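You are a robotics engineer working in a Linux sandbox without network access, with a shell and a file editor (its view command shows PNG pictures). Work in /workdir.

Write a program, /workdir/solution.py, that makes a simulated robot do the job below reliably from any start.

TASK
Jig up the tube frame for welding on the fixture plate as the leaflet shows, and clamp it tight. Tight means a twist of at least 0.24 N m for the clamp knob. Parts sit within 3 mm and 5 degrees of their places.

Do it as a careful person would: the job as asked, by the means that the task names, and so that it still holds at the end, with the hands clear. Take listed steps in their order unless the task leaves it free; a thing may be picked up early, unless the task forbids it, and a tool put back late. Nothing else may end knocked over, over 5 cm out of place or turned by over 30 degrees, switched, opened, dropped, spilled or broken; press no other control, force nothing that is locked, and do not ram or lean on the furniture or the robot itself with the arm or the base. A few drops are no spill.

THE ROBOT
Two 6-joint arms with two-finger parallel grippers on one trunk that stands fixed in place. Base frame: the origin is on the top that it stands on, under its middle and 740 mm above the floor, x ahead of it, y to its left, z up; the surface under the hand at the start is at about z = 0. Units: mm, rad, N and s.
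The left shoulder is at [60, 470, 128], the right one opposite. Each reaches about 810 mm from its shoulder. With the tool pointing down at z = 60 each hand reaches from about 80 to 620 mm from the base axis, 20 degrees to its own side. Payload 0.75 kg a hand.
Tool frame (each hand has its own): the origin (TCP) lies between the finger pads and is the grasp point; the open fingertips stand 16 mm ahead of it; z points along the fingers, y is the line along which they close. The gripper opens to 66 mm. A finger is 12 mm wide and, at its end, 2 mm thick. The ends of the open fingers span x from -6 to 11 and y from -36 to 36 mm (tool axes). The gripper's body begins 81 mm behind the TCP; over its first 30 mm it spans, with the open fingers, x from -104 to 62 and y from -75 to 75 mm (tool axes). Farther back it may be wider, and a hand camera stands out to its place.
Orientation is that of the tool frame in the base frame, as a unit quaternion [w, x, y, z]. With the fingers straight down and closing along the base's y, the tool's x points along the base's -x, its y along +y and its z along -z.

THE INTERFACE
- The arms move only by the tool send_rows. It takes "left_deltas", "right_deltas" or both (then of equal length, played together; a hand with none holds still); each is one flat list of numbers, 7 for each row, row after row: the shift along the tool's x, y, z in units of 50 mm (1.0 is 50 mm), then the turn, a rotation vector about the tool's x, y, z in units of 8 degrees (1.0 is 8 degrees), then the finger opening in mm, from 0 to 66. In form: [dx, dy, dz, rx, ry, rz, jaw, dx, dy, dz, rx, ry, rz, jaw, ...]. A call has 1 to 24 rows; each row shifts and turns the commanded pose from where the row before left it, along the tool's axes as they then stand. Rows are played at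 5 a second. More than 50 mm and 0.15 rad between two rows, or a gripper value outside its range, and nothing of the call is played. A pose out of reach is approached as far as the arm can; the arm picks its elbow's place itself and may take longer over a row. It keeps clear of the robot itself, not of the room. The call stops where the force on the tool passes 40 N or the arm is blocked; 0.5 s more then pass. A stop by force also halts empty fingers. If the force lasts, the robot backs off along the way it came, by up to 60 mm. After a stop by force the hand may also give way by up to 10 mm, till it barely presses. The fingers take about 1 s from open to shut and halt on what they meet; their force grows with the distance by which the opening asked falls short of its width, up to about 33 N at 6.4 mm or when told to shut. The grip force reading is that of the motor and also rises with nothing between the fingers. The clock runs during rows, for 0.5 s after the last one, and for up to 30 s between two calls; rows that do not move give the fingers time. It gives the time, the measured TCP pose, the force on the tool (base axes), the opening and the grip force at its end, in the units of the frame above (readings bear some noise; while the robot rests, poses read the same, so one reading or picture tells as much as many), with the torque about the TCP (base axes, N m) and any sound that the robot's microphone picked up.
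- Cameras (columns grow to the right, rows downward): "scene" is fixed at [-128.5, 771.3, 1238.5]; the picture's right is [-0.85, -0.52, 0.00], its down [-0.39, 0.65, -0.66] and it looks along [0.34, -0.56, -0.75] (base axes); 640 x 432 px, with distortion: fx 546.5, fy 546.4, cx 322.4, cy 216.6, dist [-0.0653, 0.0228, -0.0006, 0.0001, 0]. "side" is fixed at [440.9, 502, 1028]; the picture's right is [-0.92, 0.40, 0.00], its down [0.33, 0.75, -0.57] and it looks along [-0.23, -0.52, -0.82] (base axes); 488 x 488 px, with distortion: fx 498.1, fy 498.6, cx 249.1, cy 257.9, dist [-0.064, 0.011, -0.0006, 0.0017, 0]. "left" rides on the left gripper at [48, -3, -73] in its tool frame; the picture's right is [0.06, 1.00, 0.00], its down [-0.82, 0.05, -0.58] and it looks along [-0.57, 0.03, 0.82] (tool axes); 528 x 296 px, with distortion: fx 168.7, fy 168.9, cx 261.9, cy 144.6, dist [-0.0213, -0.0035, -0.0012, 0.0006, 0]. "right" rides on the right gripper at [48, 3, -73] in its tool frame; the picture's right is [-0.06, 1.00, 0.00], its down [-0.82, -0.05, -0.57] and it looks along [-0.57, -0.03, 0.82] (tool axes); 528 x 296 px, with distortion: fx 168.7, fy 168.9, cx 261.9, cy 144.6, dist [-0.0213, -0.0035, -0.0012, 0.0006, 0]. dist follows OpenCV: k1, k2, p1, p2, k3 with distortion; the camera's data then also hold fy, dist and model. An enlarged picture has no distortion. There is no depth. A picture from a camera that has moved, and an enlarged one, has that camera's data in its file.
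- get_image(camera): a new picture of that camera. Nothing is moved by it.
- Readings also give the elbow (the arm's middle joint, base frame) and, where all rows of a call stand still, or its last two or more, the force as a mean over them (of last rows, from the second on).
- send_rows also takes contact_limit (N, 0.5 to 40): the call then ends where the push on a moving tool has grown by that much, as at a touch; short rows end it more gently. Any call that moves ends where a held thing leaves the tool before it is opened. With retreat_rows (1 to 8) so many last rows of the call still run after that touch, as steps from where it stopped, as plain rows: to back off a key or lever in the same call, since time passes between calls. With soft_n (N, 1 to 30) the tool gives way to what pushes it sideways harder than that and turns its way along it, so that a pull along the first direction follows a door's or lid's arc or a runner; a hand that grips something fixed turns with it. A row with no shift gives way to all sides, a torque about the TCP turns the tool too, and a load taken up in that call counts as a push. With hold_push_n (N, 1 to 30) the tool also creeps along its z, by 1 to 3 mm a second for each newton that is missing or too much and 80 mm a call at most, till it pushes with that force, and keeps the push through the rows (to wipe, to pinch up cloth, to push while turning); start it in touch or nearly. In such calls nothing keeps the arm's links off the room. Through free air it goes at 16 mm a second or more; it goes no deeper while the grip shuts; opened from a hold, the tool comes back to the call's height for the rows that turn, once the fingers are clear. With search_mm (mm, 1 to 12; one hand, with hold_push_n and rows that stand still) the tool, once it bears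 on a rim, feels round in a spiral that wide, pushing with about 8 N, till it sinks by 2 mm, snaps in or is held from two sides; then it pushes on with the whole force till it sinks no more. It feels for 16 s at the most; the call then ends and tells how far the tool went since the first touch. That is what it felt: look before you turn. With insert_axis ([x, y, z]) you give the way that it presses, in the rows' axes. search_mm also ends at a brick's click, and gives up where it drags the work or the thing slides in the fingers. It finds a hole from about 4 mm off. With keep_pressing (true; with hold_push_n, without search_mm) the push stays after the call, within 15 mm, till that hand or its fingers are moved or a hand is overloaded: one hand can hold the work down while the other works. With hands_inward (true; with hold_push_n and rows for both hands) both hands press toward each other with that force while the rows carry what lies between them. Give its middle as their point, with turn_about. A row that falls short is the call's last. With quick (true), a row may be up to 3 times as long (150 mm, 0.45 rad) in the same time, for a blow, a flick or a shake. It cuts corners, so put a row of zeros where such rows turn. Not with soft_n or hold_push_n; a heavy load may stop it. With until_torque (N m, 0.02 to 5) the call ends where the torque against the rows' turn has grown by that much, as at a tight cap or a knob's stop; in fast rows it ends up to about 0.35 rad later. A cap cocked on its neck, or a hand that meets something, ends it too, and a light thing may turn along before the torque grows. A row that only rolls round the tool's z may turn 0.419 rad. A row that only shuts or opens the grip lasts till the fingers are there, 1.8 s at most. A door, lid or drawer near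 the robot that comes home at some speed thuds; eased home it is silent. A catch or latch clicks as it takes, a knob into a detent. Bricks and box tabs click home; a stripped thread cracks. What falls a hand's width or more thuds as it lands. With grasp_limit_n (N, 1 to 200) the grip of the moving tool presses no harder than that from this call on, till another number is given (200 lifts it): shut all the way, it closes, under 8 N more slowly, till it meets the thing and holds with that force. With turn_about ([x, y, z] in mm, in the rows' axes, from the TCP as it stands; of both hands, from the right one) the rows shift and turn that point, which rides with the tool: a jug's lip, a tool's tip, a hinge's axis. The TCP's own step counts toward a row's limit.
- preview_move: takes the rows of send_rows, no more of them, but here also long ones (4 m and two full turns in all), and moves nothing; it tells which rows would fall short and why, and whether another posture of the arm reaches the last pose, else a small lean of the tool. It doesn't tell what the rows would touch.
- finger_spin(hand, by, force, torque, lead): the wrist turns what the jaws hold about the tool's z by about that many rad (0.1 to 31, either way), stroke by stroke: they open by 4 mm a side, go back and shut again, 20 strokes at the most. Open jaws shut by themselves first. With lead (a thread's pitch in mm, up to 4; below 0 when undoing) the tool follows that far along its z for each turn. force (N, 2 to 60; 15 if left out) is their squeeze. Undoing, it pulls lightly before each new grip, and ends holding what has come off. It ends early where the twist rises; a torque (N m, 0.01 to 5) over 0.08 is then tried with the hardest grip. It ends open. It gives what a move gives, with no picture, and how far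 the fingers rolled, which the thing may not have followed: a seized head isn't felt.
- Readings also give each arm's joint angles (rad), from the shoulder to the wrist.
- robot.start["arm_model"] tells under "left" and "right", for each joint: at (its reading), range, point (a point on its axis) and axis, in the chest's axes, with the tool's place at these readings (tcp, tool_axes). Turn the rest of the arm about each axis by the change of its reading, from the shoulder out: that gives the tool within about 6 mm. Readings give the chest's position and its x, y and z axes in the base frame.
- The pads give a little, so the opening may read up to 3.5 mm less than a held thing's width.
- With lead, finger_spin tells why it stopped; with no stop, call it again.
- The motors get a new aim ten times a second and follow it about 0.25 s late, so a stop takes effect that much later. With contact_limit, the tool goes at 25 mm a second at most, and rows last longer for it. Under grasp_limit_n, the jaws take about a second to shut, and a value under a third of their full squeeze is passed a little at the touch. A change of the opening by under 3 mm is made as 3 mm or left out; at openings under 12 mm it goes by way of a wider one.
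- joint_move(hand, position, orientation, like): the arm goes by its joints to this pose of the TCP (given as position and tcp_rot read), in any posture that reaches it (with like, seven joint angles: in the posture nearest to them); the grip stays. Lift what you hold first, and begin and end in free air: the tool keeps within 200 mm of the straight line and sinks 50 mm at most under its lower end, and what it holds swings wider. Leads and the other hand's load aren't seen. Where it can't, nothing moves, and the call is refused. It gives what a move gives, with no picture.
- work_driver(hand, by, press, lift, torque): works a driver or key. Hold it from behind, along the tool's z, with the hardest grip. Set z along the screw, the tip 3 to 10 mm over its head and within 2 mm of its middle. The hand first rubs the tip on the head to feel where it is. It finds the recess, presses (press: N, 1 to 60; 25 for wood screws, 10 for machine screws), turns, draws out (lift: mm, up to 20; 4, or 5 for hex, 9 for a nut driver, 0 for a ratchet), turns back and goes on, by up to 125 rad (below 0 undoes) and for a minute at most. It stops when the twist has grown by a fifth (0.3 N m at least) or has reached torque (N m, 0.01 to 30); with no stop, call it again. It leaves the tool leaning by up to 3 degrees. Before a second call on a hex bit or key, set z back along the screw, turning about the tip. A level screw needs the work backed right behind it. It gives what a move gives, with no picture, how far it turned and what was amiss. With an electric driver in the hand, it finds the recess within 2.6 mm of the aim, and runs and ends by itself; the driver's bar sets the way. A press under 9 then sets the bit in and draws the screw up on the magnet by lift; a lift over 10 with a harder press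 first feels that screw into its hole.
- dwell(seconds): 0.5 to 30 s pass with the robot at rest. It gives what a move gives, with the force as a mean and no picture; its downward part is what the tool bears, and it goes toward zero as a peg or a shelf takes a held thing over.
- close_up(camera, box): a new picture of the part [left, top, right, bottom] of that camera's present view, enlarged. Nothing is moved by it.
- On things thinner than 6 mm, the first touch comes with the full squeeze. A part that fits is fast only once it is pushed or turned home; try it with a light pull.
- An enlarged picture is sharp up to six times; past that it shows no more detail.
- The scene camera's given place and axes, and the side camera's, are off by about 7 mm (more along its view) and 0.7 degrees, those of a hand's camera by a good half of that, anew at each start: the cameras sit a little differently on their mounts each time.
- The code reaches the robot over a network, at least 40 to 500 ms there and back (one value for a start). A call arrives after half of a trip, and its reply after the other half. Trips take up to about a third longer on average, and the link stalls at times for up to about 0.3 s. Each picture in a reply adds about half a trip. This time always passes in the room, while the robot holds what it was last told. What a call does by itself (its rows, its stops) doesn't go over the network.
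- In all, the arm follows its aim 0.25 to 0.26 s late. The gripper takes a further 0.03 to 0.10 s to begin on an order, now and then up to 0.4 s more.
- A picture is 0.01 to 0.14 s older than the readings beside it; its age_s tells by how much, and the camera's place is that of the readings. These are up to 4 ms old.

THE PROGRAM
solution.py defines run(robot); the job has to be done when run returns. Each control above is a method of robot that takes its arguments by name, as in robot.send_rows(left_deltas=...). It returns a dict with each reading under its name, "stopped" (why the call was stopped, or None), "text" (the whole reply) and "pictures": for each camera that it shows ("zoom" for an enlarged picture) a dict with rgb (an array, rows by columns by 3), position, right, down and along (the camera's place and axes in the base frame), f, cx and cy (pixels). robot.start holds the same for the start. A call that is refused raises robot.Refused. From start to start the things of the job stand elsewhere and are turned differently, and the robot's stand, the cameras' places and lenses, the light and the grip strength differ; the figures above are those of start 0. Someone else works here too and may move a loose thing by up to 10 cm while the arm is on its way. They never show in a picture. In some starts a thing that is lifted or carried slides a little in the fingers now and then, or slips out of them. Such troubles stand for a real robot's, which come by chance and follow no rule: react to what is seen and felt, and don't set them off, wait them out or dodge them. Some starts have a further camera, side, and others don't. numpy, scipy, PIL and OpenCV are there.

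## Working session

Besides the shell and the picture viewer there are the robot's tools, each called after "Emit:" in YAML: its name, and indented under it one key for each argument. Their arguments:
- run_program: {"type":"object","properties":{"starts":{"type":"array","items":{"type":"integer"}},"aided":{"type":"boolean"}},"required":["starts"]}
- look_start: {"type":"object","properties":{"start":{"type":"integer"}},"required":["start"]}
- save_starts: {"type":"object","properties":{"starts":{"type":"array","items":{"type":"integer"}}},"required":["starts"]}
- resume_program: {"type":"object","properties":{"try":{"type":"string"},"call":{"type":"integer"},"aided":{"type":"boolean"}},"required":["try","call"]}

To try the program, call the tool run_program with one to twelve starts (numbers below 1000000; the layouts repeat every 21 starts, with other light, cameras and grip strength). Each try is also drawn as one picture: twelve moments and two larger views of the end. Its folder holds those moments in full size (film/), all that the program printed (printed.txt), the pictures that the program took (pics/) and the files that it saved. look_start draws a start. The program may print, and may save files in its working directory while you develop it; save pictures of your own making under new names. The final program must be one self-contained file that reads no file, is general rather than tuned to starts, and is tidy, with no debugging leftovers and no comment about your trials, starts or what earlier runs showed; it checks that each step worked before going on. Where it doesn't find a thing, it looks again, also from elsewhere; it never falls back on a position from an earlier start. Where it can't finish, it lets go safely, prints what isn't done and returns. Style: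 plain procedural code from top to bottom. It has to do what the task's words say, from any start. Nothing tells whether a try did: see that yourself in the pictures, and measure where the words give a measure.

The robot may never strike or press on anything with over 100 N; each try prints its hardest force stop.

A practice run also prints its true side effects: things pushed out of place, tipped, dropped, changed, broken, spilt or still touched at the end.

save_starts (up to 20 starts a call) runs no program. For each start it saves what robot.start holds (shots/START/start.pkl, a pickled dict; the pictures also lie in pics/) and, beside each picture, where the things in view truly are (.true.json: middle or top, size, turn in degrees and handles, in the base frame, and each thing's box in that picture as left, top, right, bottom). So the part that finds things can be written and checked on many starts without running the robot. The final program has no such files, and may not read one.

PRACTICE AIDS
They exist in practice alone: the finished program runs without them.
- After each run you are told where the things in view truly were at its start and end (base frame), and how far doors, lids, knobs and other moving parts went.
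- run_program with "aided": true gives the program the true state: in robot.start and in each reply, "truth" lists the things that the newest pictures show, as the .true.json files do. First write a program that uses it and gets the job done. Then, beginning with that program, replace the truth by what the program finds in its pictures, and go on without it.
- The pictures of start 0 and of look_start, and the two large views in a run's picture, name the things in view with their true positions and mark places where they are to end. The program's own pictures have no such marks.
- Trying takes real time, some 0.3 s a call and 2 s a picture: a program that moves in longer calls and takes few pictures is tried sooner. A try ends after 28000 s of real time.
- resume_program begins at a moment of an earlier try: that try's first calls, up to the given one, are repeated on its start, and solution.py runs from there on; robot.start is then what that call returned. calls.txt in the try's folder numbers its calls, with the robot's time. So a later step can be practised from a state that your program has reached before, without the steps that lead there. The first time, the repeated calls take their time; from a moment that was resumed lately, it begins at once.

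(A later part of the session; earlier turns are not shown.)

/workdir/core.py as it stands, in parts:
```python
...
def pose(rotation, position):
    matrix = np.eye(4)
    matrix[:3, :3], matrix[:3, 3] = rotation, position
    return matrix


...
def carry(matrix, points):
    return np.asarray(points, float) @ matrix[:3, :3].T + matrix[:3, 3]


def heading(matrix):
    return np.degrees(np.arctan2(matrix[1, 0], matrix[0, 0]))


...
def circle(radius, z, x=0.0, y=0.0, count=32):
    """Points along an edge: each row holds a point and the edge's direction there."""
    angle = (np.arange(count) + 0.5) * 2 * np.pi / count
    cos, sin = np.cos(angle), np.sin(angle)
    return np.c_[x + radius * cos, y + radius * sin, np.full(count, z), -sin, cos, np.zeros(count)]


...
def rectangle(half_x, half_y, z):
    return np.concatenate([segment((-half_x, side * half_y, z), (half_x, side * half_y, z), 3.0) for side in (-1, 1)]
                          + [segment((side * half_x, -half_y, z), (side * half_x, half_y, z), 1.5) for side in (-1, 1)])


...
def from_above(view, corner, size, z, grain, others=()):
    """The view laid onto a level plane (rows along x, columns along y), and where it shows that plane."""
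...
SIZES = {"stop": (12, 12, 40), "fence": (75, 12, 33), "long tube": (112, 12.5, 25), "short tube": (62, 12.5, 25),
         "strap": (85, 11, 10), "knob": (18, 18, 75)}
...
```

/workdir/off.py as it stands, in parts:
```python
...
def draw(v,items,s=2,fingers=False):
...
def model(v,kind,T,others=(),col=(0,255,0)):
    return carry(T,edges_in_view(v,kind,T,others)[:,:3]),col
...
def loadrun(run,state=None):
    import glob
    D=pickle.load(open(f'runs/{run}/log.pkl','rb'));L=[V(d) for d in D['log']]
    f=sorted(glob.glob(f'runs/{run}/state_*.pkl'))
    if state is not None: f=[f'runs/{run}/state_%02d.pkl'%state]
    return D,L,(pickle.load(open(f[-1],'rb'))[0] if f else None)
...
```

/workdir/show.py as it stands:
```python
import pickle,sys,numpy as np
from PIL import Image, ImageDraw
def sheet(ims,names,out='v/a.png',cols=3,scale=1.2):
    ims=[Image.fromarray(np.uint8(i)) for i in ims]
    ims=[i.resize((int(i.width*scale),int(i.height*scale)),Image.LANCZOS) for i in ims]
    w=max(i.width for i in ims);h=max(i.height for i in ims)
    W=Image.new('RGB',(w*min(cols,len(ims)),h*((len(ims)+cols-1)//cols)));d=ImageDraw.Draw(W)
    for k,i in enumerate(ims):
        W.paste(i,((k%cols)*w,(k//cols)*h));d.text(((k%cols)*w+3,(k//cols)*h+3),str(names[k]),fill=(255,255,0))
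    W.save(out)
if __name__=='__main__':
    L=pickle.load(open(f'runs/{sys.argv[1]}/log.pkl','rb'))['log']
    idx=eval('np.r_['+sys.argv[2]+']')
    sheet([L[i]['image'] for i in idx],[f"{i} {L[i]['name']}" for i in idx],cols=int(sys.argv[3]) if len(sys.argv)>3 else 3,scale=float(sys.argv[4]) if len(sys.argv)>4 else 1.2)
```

```bash
cd /workdir && cat > cnt.py <<'E'
import sys,re,glob
for run in sorted(glob.glob('runs/'+sys.argv[1]+'*')):
    parts=re.split(r'\d+ STATE \d+ call \d+\n',open(run+'/notes.txt').read())[1:]
    out=[]
    for p in parts:
        m=re.search(r'(?:examine|FAIL) (\w+)',p)
        out.append('%s%d%s'%(m[1][:2] if m else '-',p.count(' trim '),'w'*min(3,p.count(' wiggle '))+'F'*p.count(' FAIL ')))
    print(run[5:],*out)
E
python3 cnt.py 020; awk '/STATE 15 /,/STATE 16 /' runs/020_start4/notes.txt | cut -c1-110 | grep -v twist; grep -h "twist\|measure knob" runs/020_start7/notes.txt | cut -c1-100 | head -20
```

```text
020_start1 st1w st1w st2w st1w st1 st1w fe1w fe1w lo1 lo1w sh0 sh0FFFF
020_start2 st1 st1 st1 st1 st1w st1 fe1 fe1 lo1 lo1 sh1 sh1 sh5wwwFFFF
020_start3 st1 st1 st1 st1 st1 st1 fe1 fe2w lo3www lo2wwF sh1 sh8www sh1w st1 st1 kn1 kn1
020_start4 st1 st1 st1w st1 st1w st1w fe1 fe1 lo1 lo1 sh1 sh1 sh1 st1 st1 kn1 kn1F
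020_start5 st1 st1 st1 st2w st1 st1w fe1 fe1 lo2w lo2ww sh2ww sh1 sh1 st1 st1 kn1 kn1
020_start7 st1 st1 st1 st1 st1 st1w fe1w fe1w lo1 lo2w sh1 sh1 sh1 st1 st1 kn1 kn1
339 STATE 15 call 463
340 examine knob sh0.30 n43 #123
345 grasp knob [-0.7 -2.6 0.1] [-2.1 -0.7 0.5 0.1 -0.4 -0.1] 34.7 pitch 35 yaw -90
345 grip knob sh0.34 n61 #124 [0.2 0.2 -0.1 -0.0 0.0 0.0] / 0.34 0.34
348 bring knob [-0.2 0.9 0.9 -0.2 0.9 0.9] 3.3
348 trim plate sh0.82 n69 #125 [0.3 -0.1 0.2 -0.0 0.0 0.0]
348 grip knob sh0.61 n113 #126 [-0.8 -0.9 0.0 0.1 0.1 -0.1] / 0.61 0.32
348 strap knob sh1.00 n141 #126 [-0.3 0.3 -0.1 0.0 0.0 -0.1]
349 bring knob [-0.1 0.8 0.3 -0.1 0.8 0.3] 3.7
350 bring knob [0.5 1.3 1.2 0.5 1.3 1.2] 2.4
351 bring knob [0.6 0.0 -0.1 0.6 0.0 -0.1] 3.5
352 bring knob [0.8 -0.0 0.1 0.8 -0.0 0.1] 3.3
353 bring knob [0.9 -0.2 0.4 0.9 -0.2 0.4] 2.3
354 bring knob [0.7 0.9 2.9 0.7 0.9 2.9] 14.5
354 seated knob [0.1 1.1 0.4 -0.2 -0.5 0.3]
358 measure knob sh0.64 n86 #127 [0.4 -0.1 0.5 0.0 -0.2 -0.6] [0.1 75.3 68.5]
363 measure knob sh0.55 n65 #128 [-0.0 0.1 0.2 0.0 0.2 -0.0] [0.1 75.3 68.2]
368 measure knob sh0.58 n71 #129 [0.4 -0.2 0.2 -0.1 0.1 -0.1] [0.5 75.2 67.4]
373 measure knob sh0.58 n71 #130 [-0.3 0.3 -1.3 -0.0 -0.1 2.1] [0.0 75.2 66.1]
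378 measure knob sh0.60 n71 #131 [0.1 -0.0 -0.2 -0.1 0.1 0.5] [0.1 75.2 64.9]
383 measure knob sh0.56 n68 #132 [0.1 0.1 0.1 -0.0 0.2 1.9] [0.2 75.3 64.0]
388 measure knob sh0.61 n75 #133 [0.1 -0.3 -0.9 -0.1 0.1 -1.4] [0.3 75.1 63.1]
396 STATE 16 call 534
384 measure knob sh0.63 n85 #134 [0.2 0.3 0.5 0.3 0.1 0.1] [0.2 75.3 68.5]
388 measure knob sh0.58 n71 #135 [-0.1 0.7 0.3 0.2 0.2 0.0] [0.1 75.0 68.3]
393 measure knob sh0.60 n72 #136 [0.1 -0.1 -0.0 -0.1 0.1 0.4] [0.2 75.0 67.3]
398 measure knob sh0.60 n71 #137 [-0.1 0.1 -0.1 0.0 0.1 2.2] [0.1 75.1 66.1]
403 measure knob sh0.60 n73 #138 [-0.9 -0.1 -1.3 0.0 0.2 0.4] [0.2 74.9 64.8]
408 measure knob sh0.61 n75 #139 [-0.0 -0.1 -1.0 0.0 -0.1 1.8] [0.3 74.8 63.8]
413 measure knob sh0.61 n72 #140 [0.1 0.1 -0.1 -0.1 -0.1 -1.4] [0.3 74.9 62.8]
417 twist knob 0.4 0.35 34.6
418 twist knob 0.5 0.39 34.6
419 twist knob 0.6 0.33 34.6
420 twist knob 0.6 0.23 33.9
421 twist knob 0.7 0.38 33.9
422 twist knob 0.7 0.46 33.9
450 measure knob sh0.56 n84 #146 [-0.2 0.3 0.4 0.2 0.1 -0.6] [-0.2 -74.7 68.4]
455 measure knob sh0.63 n77 #147 [0.2 -0.2 0.0 -0.0 0.1 0.0] [-0.1 -74.9 68.0]
460 measure knob sh0.55 n68 #148 [0.1 0.0 -0.2 0.0 0.0 1.1] [-0.0 -74.8 66.8]
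465 measure knob sh0.63 n76 #149 [0.0 -0.2 -0.0 0.0 -0.0 1.7] [0.1 -75.0 65.8]
470 measure knob sh0.65 n77 #150 [0.9 0.0 1.2 0.0 0.0 -0.2] [0.0 -74.8 65.0]
475 measure knob sh0.63 n77 #151 [-0.0 0.0 -0.4 0.0 0.1 2.3] [-0.0 -74.9 63.6]
480 measure knob sh0.57 n69 #152 [-0.1 -0.0 -0.2 0.0 -0.0 3.3] [-0.1 -74.9 62.4]
```

```bash
cd /workdir && grep -h -B3 -A1 "slipped" runs/020_start1/notes.txt | cut -c1-330; grep -h "slipped" runs/018_start3/notes.txt | head -1 | cut -c90-400; python3 - <<'E'
from off import *
for s in (3,4,5,7):
    D,L,job=loadrun(f'020_start{s}',0)
    tw=[(c['r']['right_moment'][2]) for c in D['calls'] if c['tag']=='knob' and c['r']['right_moment'][2]>.2];print(s,tw)
D,L,job=loadrun('020_start1',0)
i=[i for i,v in enumerate(L) if v.name.startswith('scene')][0]
print([t for t in L[i+1].truth if t['name']=='short tube'])
D4,L4,job=loadrun('020_start4',0)
j=[i for i,v in enumerate(L4) if v.name.startswith('scene')][0]
vs=[L[i+1],L[i+2],L4[123],L4[124],L4[j-1],L4[126]]
sheet([draw(v,[model(v,a,T) for a,T in getattr(v,'fits',[])],s=2) for v in vs],list('abcdef'),cols=3,scale=.5)
E
```

```text
250 examine short tube sh0.83 n172 #87
256 grasp short tube [-1.0 -0.3 -0.7] [0.5 -1.2 0.1 0.2 0.2 0.0] 24.4 pitch 0 yaw -1
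256 grip short tube sh0.81 n74 #88 [-0.8 0.6 0.2 -0.0 0.2 0.2] / 0.81 0.81
257 TROUBLE right the short tube slipped out of the fingers [233.6 0.4 127.6] 0.0 rows 16 stopped in row 4 (right hand): the held thing left the tool; the commanded pose is now the measured one
257 STATE 50 call 348
257 FAIL short tube the short tube slipped out of the fingers call 348
261 examine short tube sh0.64 n133 #91
 10 stopped in row 8 (right hand): the held thing left the tool; the commanded pose is now the measured one
3 [0.4, 0.41, 0.36, 0.26, 0.35, 0.5, 0.38, 0.42]
4 [0.42, 0.59]
5 [0.35, 0.43, 0.37, 0.3, 0.31, 0.25, 0.35, 0.42]
7 [0.35, 0.39, 0.33, 0.23, 0.38, 0.46, 0.54]
[{'name': 'short tube', 'centre': [253.0, 0.0, 13.0], 'size': [124.0, 25.0, 25.0], 'yaw': 1.0, 'tilt': 0, 'foot_top_z': [0.0, 25.0]}, {'name': 'short tube', 'centre': [432.0, 149.0, 13.0], 'size': [124.0, 25.0, 25.0], 'yaw': -21.0, 'tilt': 0, 'foot_top_z': [0.0, 25.0]}, {'name': 'short tube', 'centre': [234.0, 188.0, 13.0], 'size': [124.0, 25.0, 25.0], 'yaw': -12.0, 'tilt': 0, 'foot_top_z': [0.0, 25.0]}]
```

View /workdir/v/a.png

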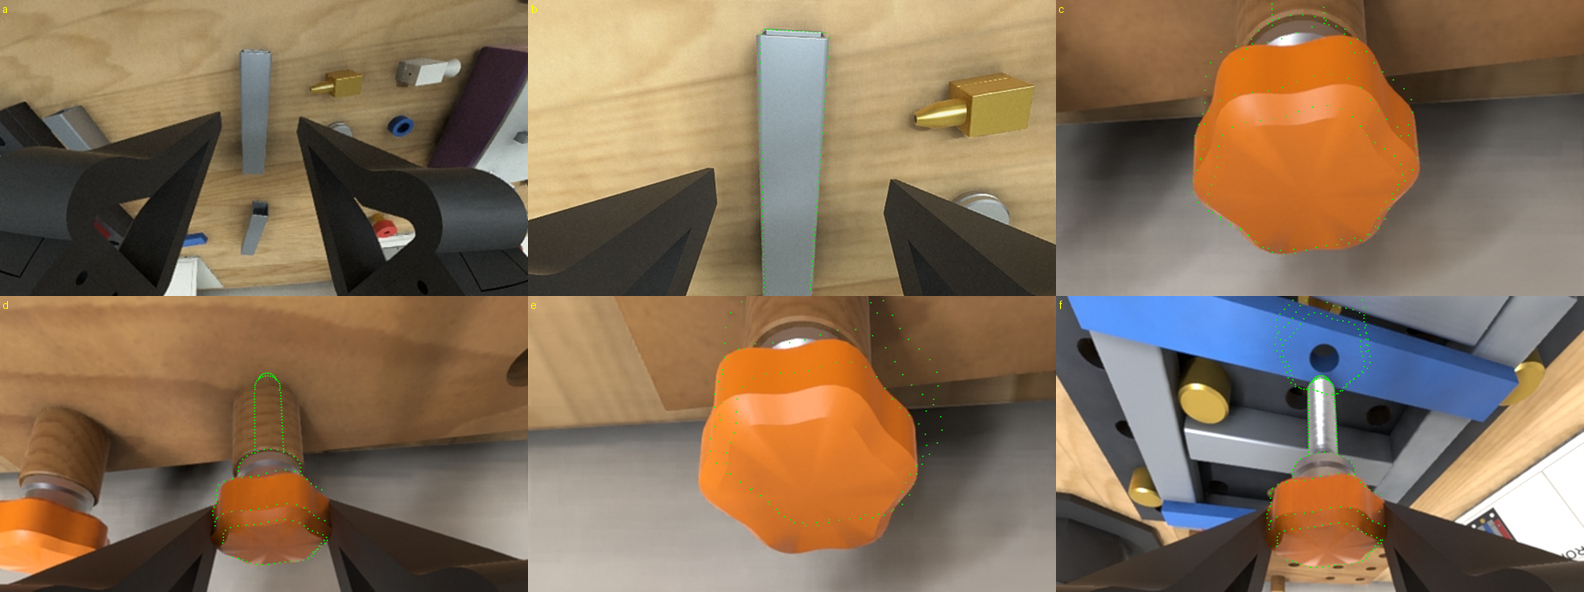

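```bash
cd /workdir
python3 - <<'E'
from off import *
ims=[];lab=[]
for s in (2,3,7):
    D,L,job=loadrun(f'020_start{s}',0)
    print(s,[(p.kind[0],*p.pose[:2,3].round().astype(int).tolist(),round(heading(p.pose)),round(float(p.score),2)) for p in job.loose if 'tube' in p.kind])
    vs=[v for v in L if v.name=='' and v.image.shape[1]==528][-3:]
    for v in vs[1:]:
        ims.append(draw(v,[(carry(p.pose,rectangle(*SIZES[p.kind][:2],0)[::2,:3]),(0,255,0)) for p in job.loose if 'tube' in p.kind],s=1));lab.append(str(s))
for s in (1,4,7):
    D,L,job=loadrun(f'020_start{s}',0)
    v=[v for v in L if v.name=='' and v.image.shape[1]==528][-5]
    top,seen=from_above(v,np.array([180.,-600]),(360,260),20,.7);t=np.uint8(255*np.clip(top,0,1)**(1/2.2))
    for p in job.loose:
        if p.pose[1,3]<-360: cv2.circle(t,tuple(((p.pose[:2,3]-[180,-600])/.7)[::-1].astype(int).tolist()),3,(0,255,0),-1)
    ims.append(cv2.copyMakeBorder(np.ascontiguousarray(t.transpose(1,0,2)[:296]),0,0,0,14,0));lab.append(str(s))
sheet(ims,lab,cols=3,scale=1)
E
```

```text
2 [('s', 420, 140, -3, 0.96), ('s', 232, 180, 0, 0.94), ('s', 236, 112, 0, 0.85), ('l', 188, -36, -3, 0.81), ('l', 278, 36, -12, 0.67), ('s', 522, -34, -90, 0.5)]
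3 [('l', 282, 64, -3, 0.96), ('s', 400, 144, 24, 0.95), ('l', 284, 0, 3, 0.91), ('s', 204, 120, 3, 0.91), ('s', 270, 206, 3, 0.89), ('s', 510, -30, -90, 0.53)]
7 [('l', 244, -12, 3, 0.95), ('l', 278, 36, 0, 0.93), ('s', 252, 98, -9, 0.81), ('s', 472, 124, -15, 0.77)]
```

```bash
cd /workdir && wc -l src/*.py
```

```text
  240 src/a_base.py
  224 src/b_vision.py
   48 src/c_parts.py
  132 src/d_calib.py
  149 src/e_spot.py
  430 src/f_hand.py
   84 src/g_job.py
 1307 total
```

View /workdir/v/a.png

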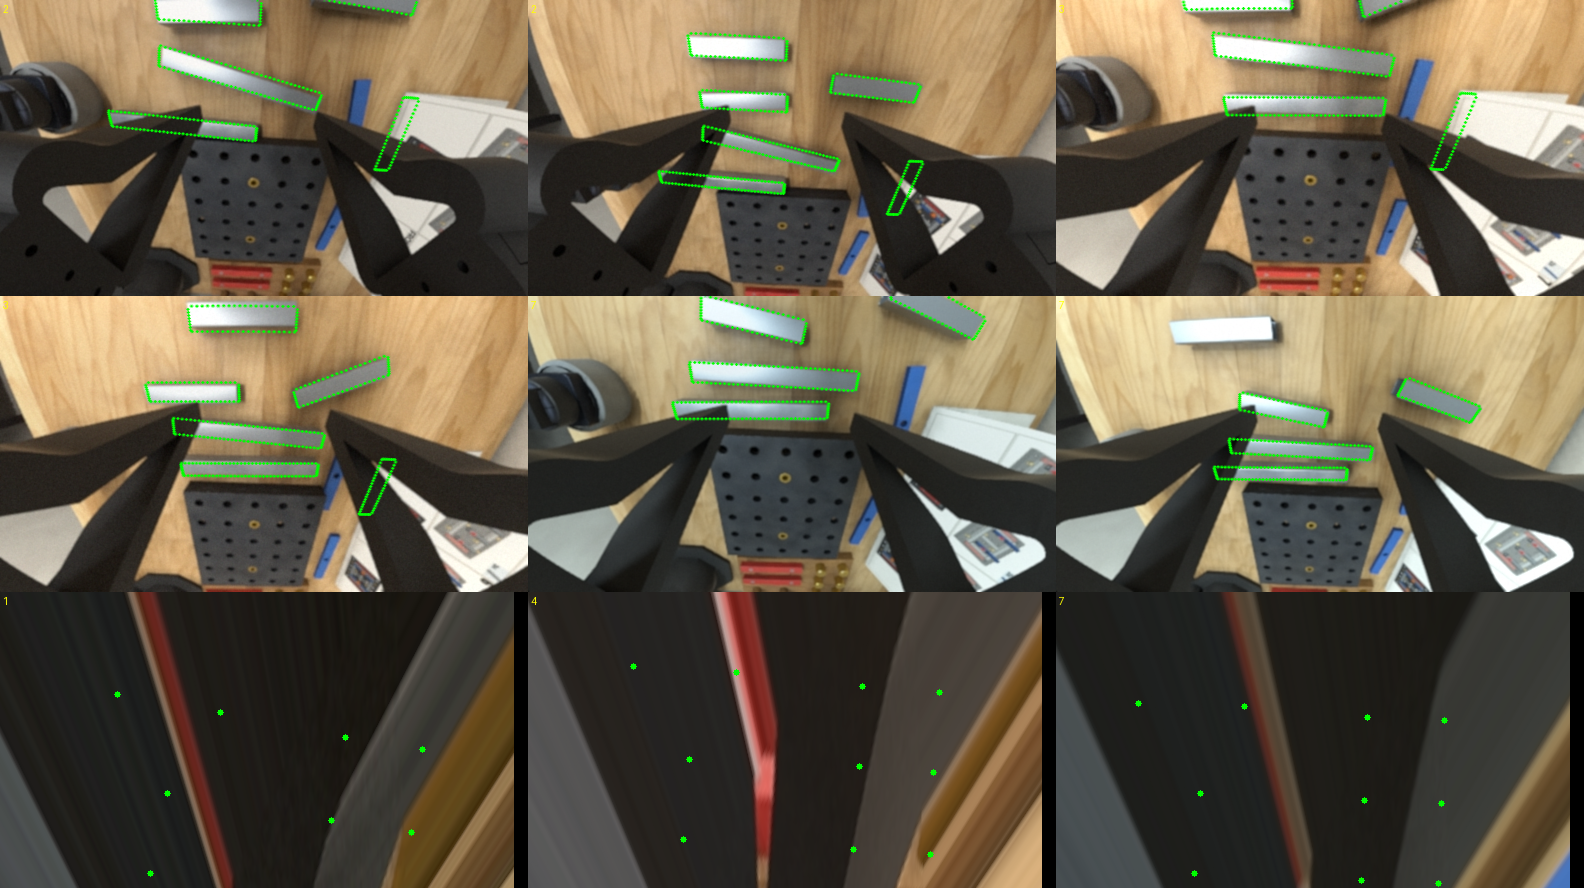

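```bash
cd /workdir && cat src/a_base.py src/b_vision.py
```

```text
import itertools
from types import SimpleNamespace

import cv2
import numpy as np
from scipy import ndimage
from scipy.optimize import least_squares
from scipy.spatial import ConvexHull


# ---------------------------------------------------------------- poses

DOWN = np.diag([-1.0, 1.0, -1.0, 1.0])


def pose(rotation, position):
    matrix = np.eye(4)
    matrix[:3, :3], matrix[:3, 3] = rotation, position
    return matrix


def shift(x=0.0, y=0.0, z=0.0):
    return pose(np.eye(3), (x, y, z))


def rotation_of(vector):
    return cv2.Rodrigues(np.asarray(vector, float))[0]


def vector_of(rotation):
    """The rotation vector of a rotation of less than half a turn."""
    skew = np.array([rotation[2, 1] - rotation[1, 2], rotation[0, 2] - rotation[2, 0],
                     rotation[1, 0] - rotation[0, 1]]) / 2
    sine = np.linalg.norm(skew)
    angle = np.arctan2(sine, (np.trace(rotation[:3, :3]) - 1) / 2)
    return skew if sine < 1e-9 else skew * angle / sine


def turn(x=0.0, y=0.0, z=0.0):
    """A pose that only turns, by a rotation vector in degrees."""
    return pose(rotation_of(np.radians([x, y, z])), 0)


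def nudge(six):
    return pose(rotation_of(six[3:]), six[:3])


def six_of(matrix):
    return np.r_[matrix[:3, 3], vector_of(matrix)]


def inverse(matrix):
    return pose(matrix[:3, :3].T, -matrix[:3, :3].T @ matrix[:3, 3])


def carry(matrix, points):
    return np.asarray(points, float) @ matrix[:3, :3].T + matrix[:3, 3]


def heading(matrix):
    return np.degrees(np.arctan2(matrix[1, 0], matrix[0, 0]))


def facing(tool):
    return heading(tool @ DOWN)


def wrap(degrees, period=360):
    return (degrees + period / 2) % period - period / 2


def squared_up(rotation):
    left, _, right = np.linalg.svd(rotation)
    return left @ right


def hand_pose(position, yaw=0.0, pitch=0.0, roll=0.0):
    """The tool pointing down; a positive pitch leans its top away from the camera's side."""
    return shift(*position) @ turn(z=yaw) @ turn(y=pitch) @ turn(x=roll) @ DOWN


# ---------------------------------------------------------------- the arms

JOINTS = [0, 1, 3, 4, 5, 6]
LOWEST, HIGHEST = np.array([-1.5, -1.78, 0.3, -3, -1.75, -2.95]), np.array([1.315, 1.18, 3, 3, 2.15, 2.95])
OPEN = 66.0
# How far each joint stays off its command after it has turned down (first row) and up (second row).
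LAG = np.array([[4.0, 23.0, 7.0, -2.0, 4.5, 8.5], [-4.0, -7.0, -4.0, -10.0, -2.5, -0.5]]) / 1000

# What is calibrated for each arm, with the spread expected of it.
OFFSETS, SAG, MOUNT, STAND = slice(0, 6), slice(6, 12), slice(12, 18), slice(18, 22)
CALIBRATION_SPREAD = np.r_[np.radians([0.001, 1, 1, 3, 3, 3]), np.radians([0.001, 0.5, 0.5, 0.5, 0.5, 0.001]),
                           3, 3, 5, np.radians([0.3, 0.3, 0.3]), 40, 40, 4, 0.1]


class Trouble(Exception):
    """A step that could not be done."""


def make_arm(robot, name):
    model = robot.start["arm_model"][name]
    chest = np.array(robot.start["chest position"]) * [0, 0, 1]
    axes = np.array(model["axis"])[JOINTS]
    arm = SimpleNamespace(
        robot=robot, name=name, rest=np.array(model["at"])[JOINTS],
        points=np.array(model["point"])[JOINTS] + chest,
        axes=axes / np.linalg.norm(axes, axis=1)[:, None],
        tool=pose(squared_up(np.array(model["tool_axes"]).T), np.array(model["tcp"]) + chest),
        calibration=np.zeros(22), sightings=[], greys=np.zeros((0, 3)),
        jaw=OPEN, held=None, trim=np.eye(4), lag=LAG.copy(), wall=-700)
    take_reading(arm, robot.start)
    arm.aim = arm.read
    arm.lens = view_of(robot.start["pictures"][name])
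    arm.mount = inverse(arm.read) @ arm.lens.pose
    return arm


def chain(arm, angles):
    """The tool's pose at these joint angles, and how each joint moves it."""
    matrix, points, axes = np.eye(4), [], []
    for point, axis, angle in zip(arm.points, arm.axes, angles - arm.rest):
        points.append(carry(matrix, point))
        axes.append(matrix[:3, :3] @ axis)
        rotation = rotation_of(axis * angle)
        matrix = matrix @ pose(rotation, point - rotation @ point)
    matrix = matrix @ arm.tool
    return matrix, np.r_[np.cross(axes, matrix[:3, 3] - np.array(points)).T, np.array(axes).T]


def true_tool(arm, angles, calibration=None):
    """Where the tool truly is when the motors read these angles."""
    known = arm.calibration if calibration is None else calibration
    lever = -chain(arm, angles)[1][2] / 300
    x, y, z, yaw = known[STAND]
    return nudge([x, y, z, 0, 0, yaw]) @ chain(arm, angles + known[OFFSETS] + known[SAG] * lever)[0]


def miss(goal, actual):
    return np.r_[goal[:3, 3] - actual[:3, 3], vector_of(goal[:3, :3] @ actual[:3, :3].T)]


def angles_for(arm, goal, truly=True):
    """Joint angles that bring the tool to a pose, or None where it is out of reach or the arm meets the wall."""
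    side = 1 if arm.name == "right" else -1
    wrist = carry(goal, [0, 0, -200])
    bearing = np.arctan2(*(wrist - arm.points[1])[1::-1])
    angles = np.array([side * bearing, 0, 1.7, 0, 1.4, side * (bearing - np.radians(facing(goal)))])
    for _ in range(40):
        matrix, jacobian = chain(arm, angles)
        error = miss(goal, arm.trim @ true_tool(arm, angles) if truly else matrix)
        if np.abs(error * [1, 1, 1, 200, 200, 200]).max() < 0.01:
            knee = arm.points[1][1] + side * 300 * np.sin(angles[0]) * np.sin(angles[1])
            clear = min(knee - 38, wrist[1] - 55) > arm.wall
            return angles if clear and (LOWEST < angles).all() and (angles < HIGHEST).all() else None
        step = np.linalg.lstsq(jacobian, error, rcond=None)[0]
        angles = angles + step / max(1, np.abs(step).max() / 0.3)
    return None


def take_reading(arm, reply):
    """Keep a reply's readings; the joint angles are sharpened with the finer reading of the tool."""
    w, *xyz = reply[arm.name + "_tcp_rot"]
    half = np.arctan2(np.linalg.norm(xyz), w)
    arm.read = pose(rotation_of(2 * half * np.array(xyz) / np.linalg.norm(xyz)), reply[arm.name + "_position"])
    angles = np.array(reply[arm.name + "_joint angles"])[JOINTS]
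    matrix, jacobian = chain(arm, angles)
    weight = np.array([10, 10, 10, 1200, 1200, 1200])
    arm.angles = angles + np.linalg.lstsq(np.r_[jacobian * weight[:, None], np.eye(6) * 2000],
                                          np.r_[miss(arm.read, matrix) * weight, np.zeros(6)], rcond=None)[0]
    arm.gap = reply[arm.name + "_finger_gap"]
    arm.push, arm.twist = reply[arm.name + "_force"][2], reply[arm.name + "_moment"][2]


def where(arm):
    return arm.trim @ true_tool(arm, arm.angles)


def between(first, second, share):
    """A pose on the straight way between two; the wrist never turns through its stop."""
    turned = (1 - share) * vector_of(first @ DOWN) + share * vector_of(second @ DOWN)
    return pose(rotation_of(turned), (1 - share) * first[:3, 3] + share * second[:3, 3]) @ DOWN


def play(arm, aims, jaw=None, **options):
    """Send commanded poses, one to a row. Gives the last reply."""
    arm.jaw = arm.jaw if jaw is None else float(jaw)
    for first in range(0, len(aims), 24):
        rows = []
        for aim in aims[first:first + 24]:
            step = six_of(inverse(arm.aim) @ aim)
            rows += [*(step[:3] / 50), *(np.degrees(step[3:]) / 8), arm.jaw]
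            arm.aim = aim
        reply = arm.robot.send_rows(**{arm.name + "_deltas": [float(value) for value in rows]}, **options)
        take_reading(arm, reply)
        if reply["stopped"]:
            arm.aim = arm.read
        elif "out of reach" in reply["text"]:
            arm.aim = arm.read
            arm.robot.joint_move(hand=arm.name, position=reply[arm.name + "_position"],
                                 orientation=reply[arm.name + "_tcp_rot"], like=reply[arm.name + "_joint angles"])
            raise Trouble("the %s arm fell short of a pose" % arm.name)
        if arm.held and arm.gap < 2 * SIZES[arm.held.kind][1] - 9:
            raise Trouble("the %s slipped out of the fingers" % arm.held.kind)
        if reply["stopped"]:
            if "the torque grew" in reply["stopped"]:
                break
            raise Trouble(reply["stopped"])
    return reply


def steps_to(first, second, pace):
    distance = np.linalg.norm(second[:3, 3] - first[:3, 3])
    angle = np.linalg.norm(vector_of(second @ DOWN) - vector_of(first @ DOWN))
    count = int(max(1, np.ceil(distance / pace), np.ceil(angle / 0.14)))
    return [between(first, second, (k + 1) / count) for k in range(count)]


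def command_for(arm, angles, way):
    """The command that brings each joint to its angle against its friction, coming the given way (-1 to 1)."""
    return chain(arm, angles - (arm.lag[0] * (1 - way) + arm.lag[1] * (1 + way)) / 2)[0]


def move(arm, *goals, pace=40, jaw=None, rest=1, learn=True):
    """Go through true poses along straight lines, leading each joint by what its friction holds back."""
    aims, angles = [arm.aim], arm.angles
    for goal in goals:
        start, angles = angles, angles_for(arm, goal)
        if angles is None:
            raise Trouble("a pose is out of the %s arm's reach" % arm.name)
        way = np.clip((angles - start) / 0.0007, -1, 1)
        if pace < 20:
            aims += steps_to(aims[-1], command_for(arm, start, way), 40)
        aims += steps_to(aims[-1], command_for(arm, angles, way), pace)
        aims += aims[-1:] * (rest if goal is goals[-1] else 1)
    reply = play(arm, aims[1:], jaw)
    if learn and rest:
        for row, sign in enumerate((-1, 1)):
            arm.lag[row] += (way == sign) * 0.4 * (arm.angles - angles)
        arm.lag = np.clip(arm.lag, LAG - 0.012, LAG + 0.012)
    return reply


# ---------------------------------------------------------------- pictures

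def camera_pose(picture):
    axes = np.array([picture["right"], picture["down"], picture["along"]]).T
    return pose(squared_up(axes), picture["position"])


def view_of(picture):
    """A picture in linear light, in which blur does not shift an edge, with its camera's data."""
    return SimpleNamespace(
        image=(picture["rgb"].astype(np.float32) / 255) ** 2.2, pose=camera_pose(picture),
        focal=np.array([picture["f"], picture.get("fy", picture["f"])]),
        middle=np.array([picture["cx"], picture["cy"]]) - 0.5,
        lens=np.array(picture.get("dist", np.zeros(5)), float), fingers=[])


def look(arm, box=None):
    """A view from the hand's camera, or an enlarged part of it, with the camera's true pose."""
    if box is None:
        view = view_of(arm.robot.get_image(camera=arm.name)["pictures"][arm.name])
    else:
        view = view_of(arm.robot.close_up(camera=arm.name, box=[int(edge) for edge in box])["pictures"]["zoom"])
    view.angles, view.gap = arm.angles, arm.gap
    view.read = inverse(chain(arm, arm.angles)[0]) @ view.pose
    return locate_view(arm, view)


def look_at(arm, points, margin=6):
    """An enlarged view that holds these points of the base frame, as far as the camera sees them."""
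    lens = SimpleNamespace(**vars(arm.lens))
    lens.pose = where(arm) @ arm.mount @ nudge(arm.calibration[MOUNT])
    size = np.array(lens.image.shape[1::-1])
    pixels = np.clip(project(lens, points), 0, size)
    half = size * np.clip(((np.ptp(pixels, axis=0) + 2 * margin) / size).max(), 1 / 6, 0.95) / 2
    middle = np.clip((pixels.min(0) + pixels.max(0)) / 2, half, size - half)
    return look(arm, np.r_[middle - half, middle + half].round())


def locate_view(arm, view):
    view.white = np.median(arm.greys, axis=0) if len(arm.greys) else np.zeros(3)
    view.mount = arm.mount @ nudge(arm.calibration[MOUNT])
    view.pose = arm.trim @ true_tool(arm, view.angles) @ view.read @ nudge(arm.calibration[MOUNT])
    view.fingers = [(inverse(view.mount) @ turn(z=side) @ shift(y=view.gap / 2), solid)
                    for side in (0, 180) for solid in FINGER]
    return view


def to_pixels(view, local):
    depth = np.maximum(local[..., 2], 1.0)
    x, y = local[..., 0] / depth, local[..., 1] / depth
    k1, k2, p1, p2, k3 = view.lens
    square = np.minimum(x * x + y * y, 4.5)
    gain = 1 + square * (k1 + square * (k2 + square * k3))
    bent = np.stack([x * gain + 2 * p1 * x * y + p2 * (square + 2 * x * x),
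                     y * gain + p1 * (square + 2 * y * y) + 2 * p2 * x * y], -1)
    return bent * view.focal + view.middle


def project(view, points):
    return to_pixels(view, carry(inverse(view.pose), points))


def in_frame(view, pixels, margin):
    height, width = view.image.shape[:2]
    return ((pixels >= margin) & (pixels <= np.array([width, height]) - 1 - margin)).all(-1)


def sample(image, pixels):
    pixels = pixels.astype(np.float32)
    return cv2.remap(image, pixels[..., 0], pixels[..., 1], cv2.INTER_LINEAR, borderMode=cv2.BORDER_REPLICATE)


# ---------------------------------------------------------------- shapes

def solid_of(corners):
    """A convex solid, as the planes that bound it."""
    return np.unique(ConvexHull(corners).equations.round(6), axis=0)


def block(half_x, half_y, low, high):
    return solid_of(list(itertools.product((-half_x, half_x), (-half_y, half_y), (low, high))))


def circle(radius, z, x=0.0, y=0.0, count=32):
    """Points along an edge: each row holds a point and the edge's direction there."""
    angle = (np.arange(count) + 0.5) * 2 * np.pi / count
    cos, sin = np.cos(angle), np.sin(angle)
    return np.c_[x + radius * cos, y + radius * sin, np.full(count, z), -sin, cos, np.zeros(count)]


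def drum(radius, low, high, x=0.0):
    return solid_of(np.r_[circle(radius, low, x, count=16), circle(radius, high, x, count=16)][:, :3])


def segment(start, end, spacing=2.5):
    start, end = np.array(start, float), np.array(end, float)
    length = np.linalg.norm(end - start)
    share = np.linspace(1.5, length - 1.5, max(2, int(length / spacing)))[:, None] / length
    return np.c_[start + share * (end - start), np.tile((end - start) / length, (len(share), 1))]


def rectangle(half_x, half_y, z):
    return np.concatenate([segment((-half_x, side * half_y, z), (half_x, side * half_y, z), 3.0) for side in (-1, 1)]
                          + [segment((side * half_x, -half_y, z), (side * half_x, half_y, z), 1.5) for side in (-1, 1)])


def flanks(eye, radius, low, high, x=0.0):
    """The two lines along which an upright cylinder is outlined, seen from the eye."""
    distance = np.hypot(eye[0] - x, eye[1])
    if distance < 1.2 * radius:
        return np.zeros((0, 6))
    angles = np.arctan2(eye[1], eye[0] - x) + np.arccos(radius / distance) * np.array([-1, 1])
    feet = np.c_[x + radius * np.cos(angles), radius * np.sin(angles)]
    return np.concatenate([segment((*foot, low), (*foot, high), 1.5) for foot in feet])


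def blocked(eye, points, solid, margin):
    """Which of the points the solid, grown by the margin, hides from the eye."""
    room = margin - solid[:, 3] - solid[:, :3] @ eye
    rate = (points - eye) @ solid[:, :3].T
    reach = room / np.where(np.abs(rate) < 1e-9, 1e-9, rate)
    enter = np.where(rate < -1e-9, reach, 0).max(1)
    return enter < np.where(rate >= -1e-9, reach, 1).min(1).clip(max=1)


def visible(view, points, others, margin=1.0):
    """Which points (base frame) are in the picture, with neither a finger nor one of the others in front."""
    local = carry(inverse(view.pose), points)
    seen = in_frame(view, to_pixels(view, local), 3) & (local[:, 2] > 20)
    screens = [(view.pose @ place, solid, 1.5) for place, solid in view.fingers]
    screens += [(other.pose, solid, margin) for other in others for solid in SHAPES[other.kind].solids]
    for place, solid, grown in screens:
        back = inverse(place)
        seen[seen] = ~blocked(carry(back, view.pose[:3, 3]), carry(back, points[seen]), solid, grown)
    return seen


def edges_in_view(view, kind, place, others):
    """The edge points of a thing, in its own frame, that this view can see."""
    shape = SHAPES[kind]
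    eye = carry(inverse(place), view.pose[:3, 3])
    edges = np.concatenate([shape.edges] + [flanks(eye, *cylinder) for cylinder in shape.cylinders])
    for solid in shape.solids:
        edges = edges[~blocked(eye, edges[:, :3], solid, -0.15)]
    return edges[visible(view, carry(place, edges[:, :3]), others)]


# ---------------------------------------------------------------- fitting shapes to pictures

def contrast_across(view, local, ahead, reach):
    """Pixels of edge points, their normals, steps along these and the picture's slope and level there."""
    pixels = to_pixels(view, local)
    along = to_pixels(view, ahead) - pixels
    normals = along[:, ::-1] * [1, -1] / (np.linalg.norm(along, axis=1)[:, None] + 1e-9)
    steps = np.arange(-reach - 2.5, reach + 2.6, 0.5)
    profile = sample(view.image, pixels[:, None] + steps[None, :, None] * normals[:, None])
    slope = np.linalg.norm(ndimage.gaussian_filter1d(profile, 1.7, axis=1, order=1), axis=2) * 2
    level = np.linalg.norm(ndimage.gaussian_filter1d(profile, 3.0, axis=1), axis=2) + 0.015
    return pixels, normals, steps, slope, level


def nearest_edges(view, local, ahead, reach):
    """For each point the best edge across it within reach (pixels): place, normal and clearness."""
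    pixels, normals, steps, slope, level = contrast_across(view, local, ahead, reach)
    inner = slope[:, 1:-1]
    peak = (inner >= slope[:, :-2]) & (inner > slope[:, 2:]) & (np.abs(steps[1:-1]) <= reach)
    clear = np.where(peak, np.clip((inner / level[:, 1:-1] - 0.025) / 0.12, 0, 1), 0)
    best = (clear * np.exp(-(steps[1:-1] / reach) ** 2)).argmax(1)
    rows = np.arange(len(best))
    before, at, after = slope[rows, best], slope[rows, best + 1], slope[rows, best + 2]
    offset = steps[best + 1] + 0.25 * np.clip((before - after) / np.minimum(before - 2 * at + after, -1e-9), -1, 1)
    return pixels + normals * offset[:, None], normals, clear[rows, best]


def fit_pose(views, kind, start, spread, others=(), reaches=(2.5, 1.5, 1.0, 0.6, 0.4), expected=None, about=np.eye(4)):
    """Fit a thing's edges to the views. The spread (mm and degrees, about a frame that is given in the thing's own)
    says how far it may lie from the expected pose; the reaches (mm) say how far its edges are sought, round by round."""
    expected = start if expected is None else expected
    seen_from = np.array([six_of(inverse(about) @ nudge(step) @ about) for step in np.eye(6) * 1e-4]).T / 1e-4
    stiffness = seen_from.T / np.r_[spread[:3], np.radians(spread[3:])] ** 2 @ seen_from
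    place, result = start, SimpleNamespace(pose=start, share=0.0, count=0, information=np.zeros((6, 6)), marks=[])
    for reach in reaches:
        marks = []
        for view in views:
            edges = edges_in_view(view, kind, place, others)
            if len(edges):
                local = inverse(view.pose) @ place
                points = carry(local, edges[:, :3])
                scale = view.focal[0] / np.median(points[:, 2])
                span = max(1.5, round(2 * reach * scale) / 2)
                marks.append((view, edges[:, :3], span,
                              *nearest_edges(view, points, carry(local, edges[:, :3] + 0.1 * edges[:, 3:]), span)))
        if not marks:
            return result
        spans = np.concatenate([np.full(len(mark[1]), mark[2]) for mark in marks])
        clear = np.concatenate([mark[5] for mark in marks])
        for _ in range(3):
            errors = edge_errors(marks, place)
            slopes = np.array([(errors - edge_errors(marks, place @ nudge(step))) / step.sum()
                               for step in np.diag([0.01] * 3 + [1e-4] * 3)]).T
            weights = clear / (1 + (3 * errors / spans) ** 2) ** 2 / (0.6 * spans) ** 2
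            information = (slopes.T * weights) @ slopes
            pull = (slopes.T * weights) @ errors - stiffness @ six_of(inverse(expected) @ place)
            place = place @ nudge(np.linalg.solve(information + stiffness, pull))
        good = (clear > 0.15) & (np.abs(errors) < 0.6 * spans)
        result = SimpleNamespace(pose=place, share=good.mean(), count=good.sum(), information=information, marks=marks)
    return result


def edge_errors(marks, place):
    return np.concatenate([((found - project(view, carry(place, points))) * normals).sum(1)
                           for view, points, _, found, normals, _ in marks])


def from_above(view, corner, size, z, grain, others=()):
    """The view laid onto a level plane (rows along x, columns along y), and where it shows that plane."""
    grid = np.stack(np.meshgrid(*[corner[k] + grain * np.arange(int(size[k] / grain)) for k in (0, 1)], [z],
                                indexing="ij"), -1)[:, :, 0]
    coarse = grid[::2, ::2]
    seen = visible(view, coarse.reshape(-1, 3), others, 2).reshape(coarse.shape[:2])
    seen = seen.repeat(2, 0).repeat(2, 1)[:grid.shape[0], :grid.shape[1]]
    return sample(view.image, project(view, grid)), seen
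```

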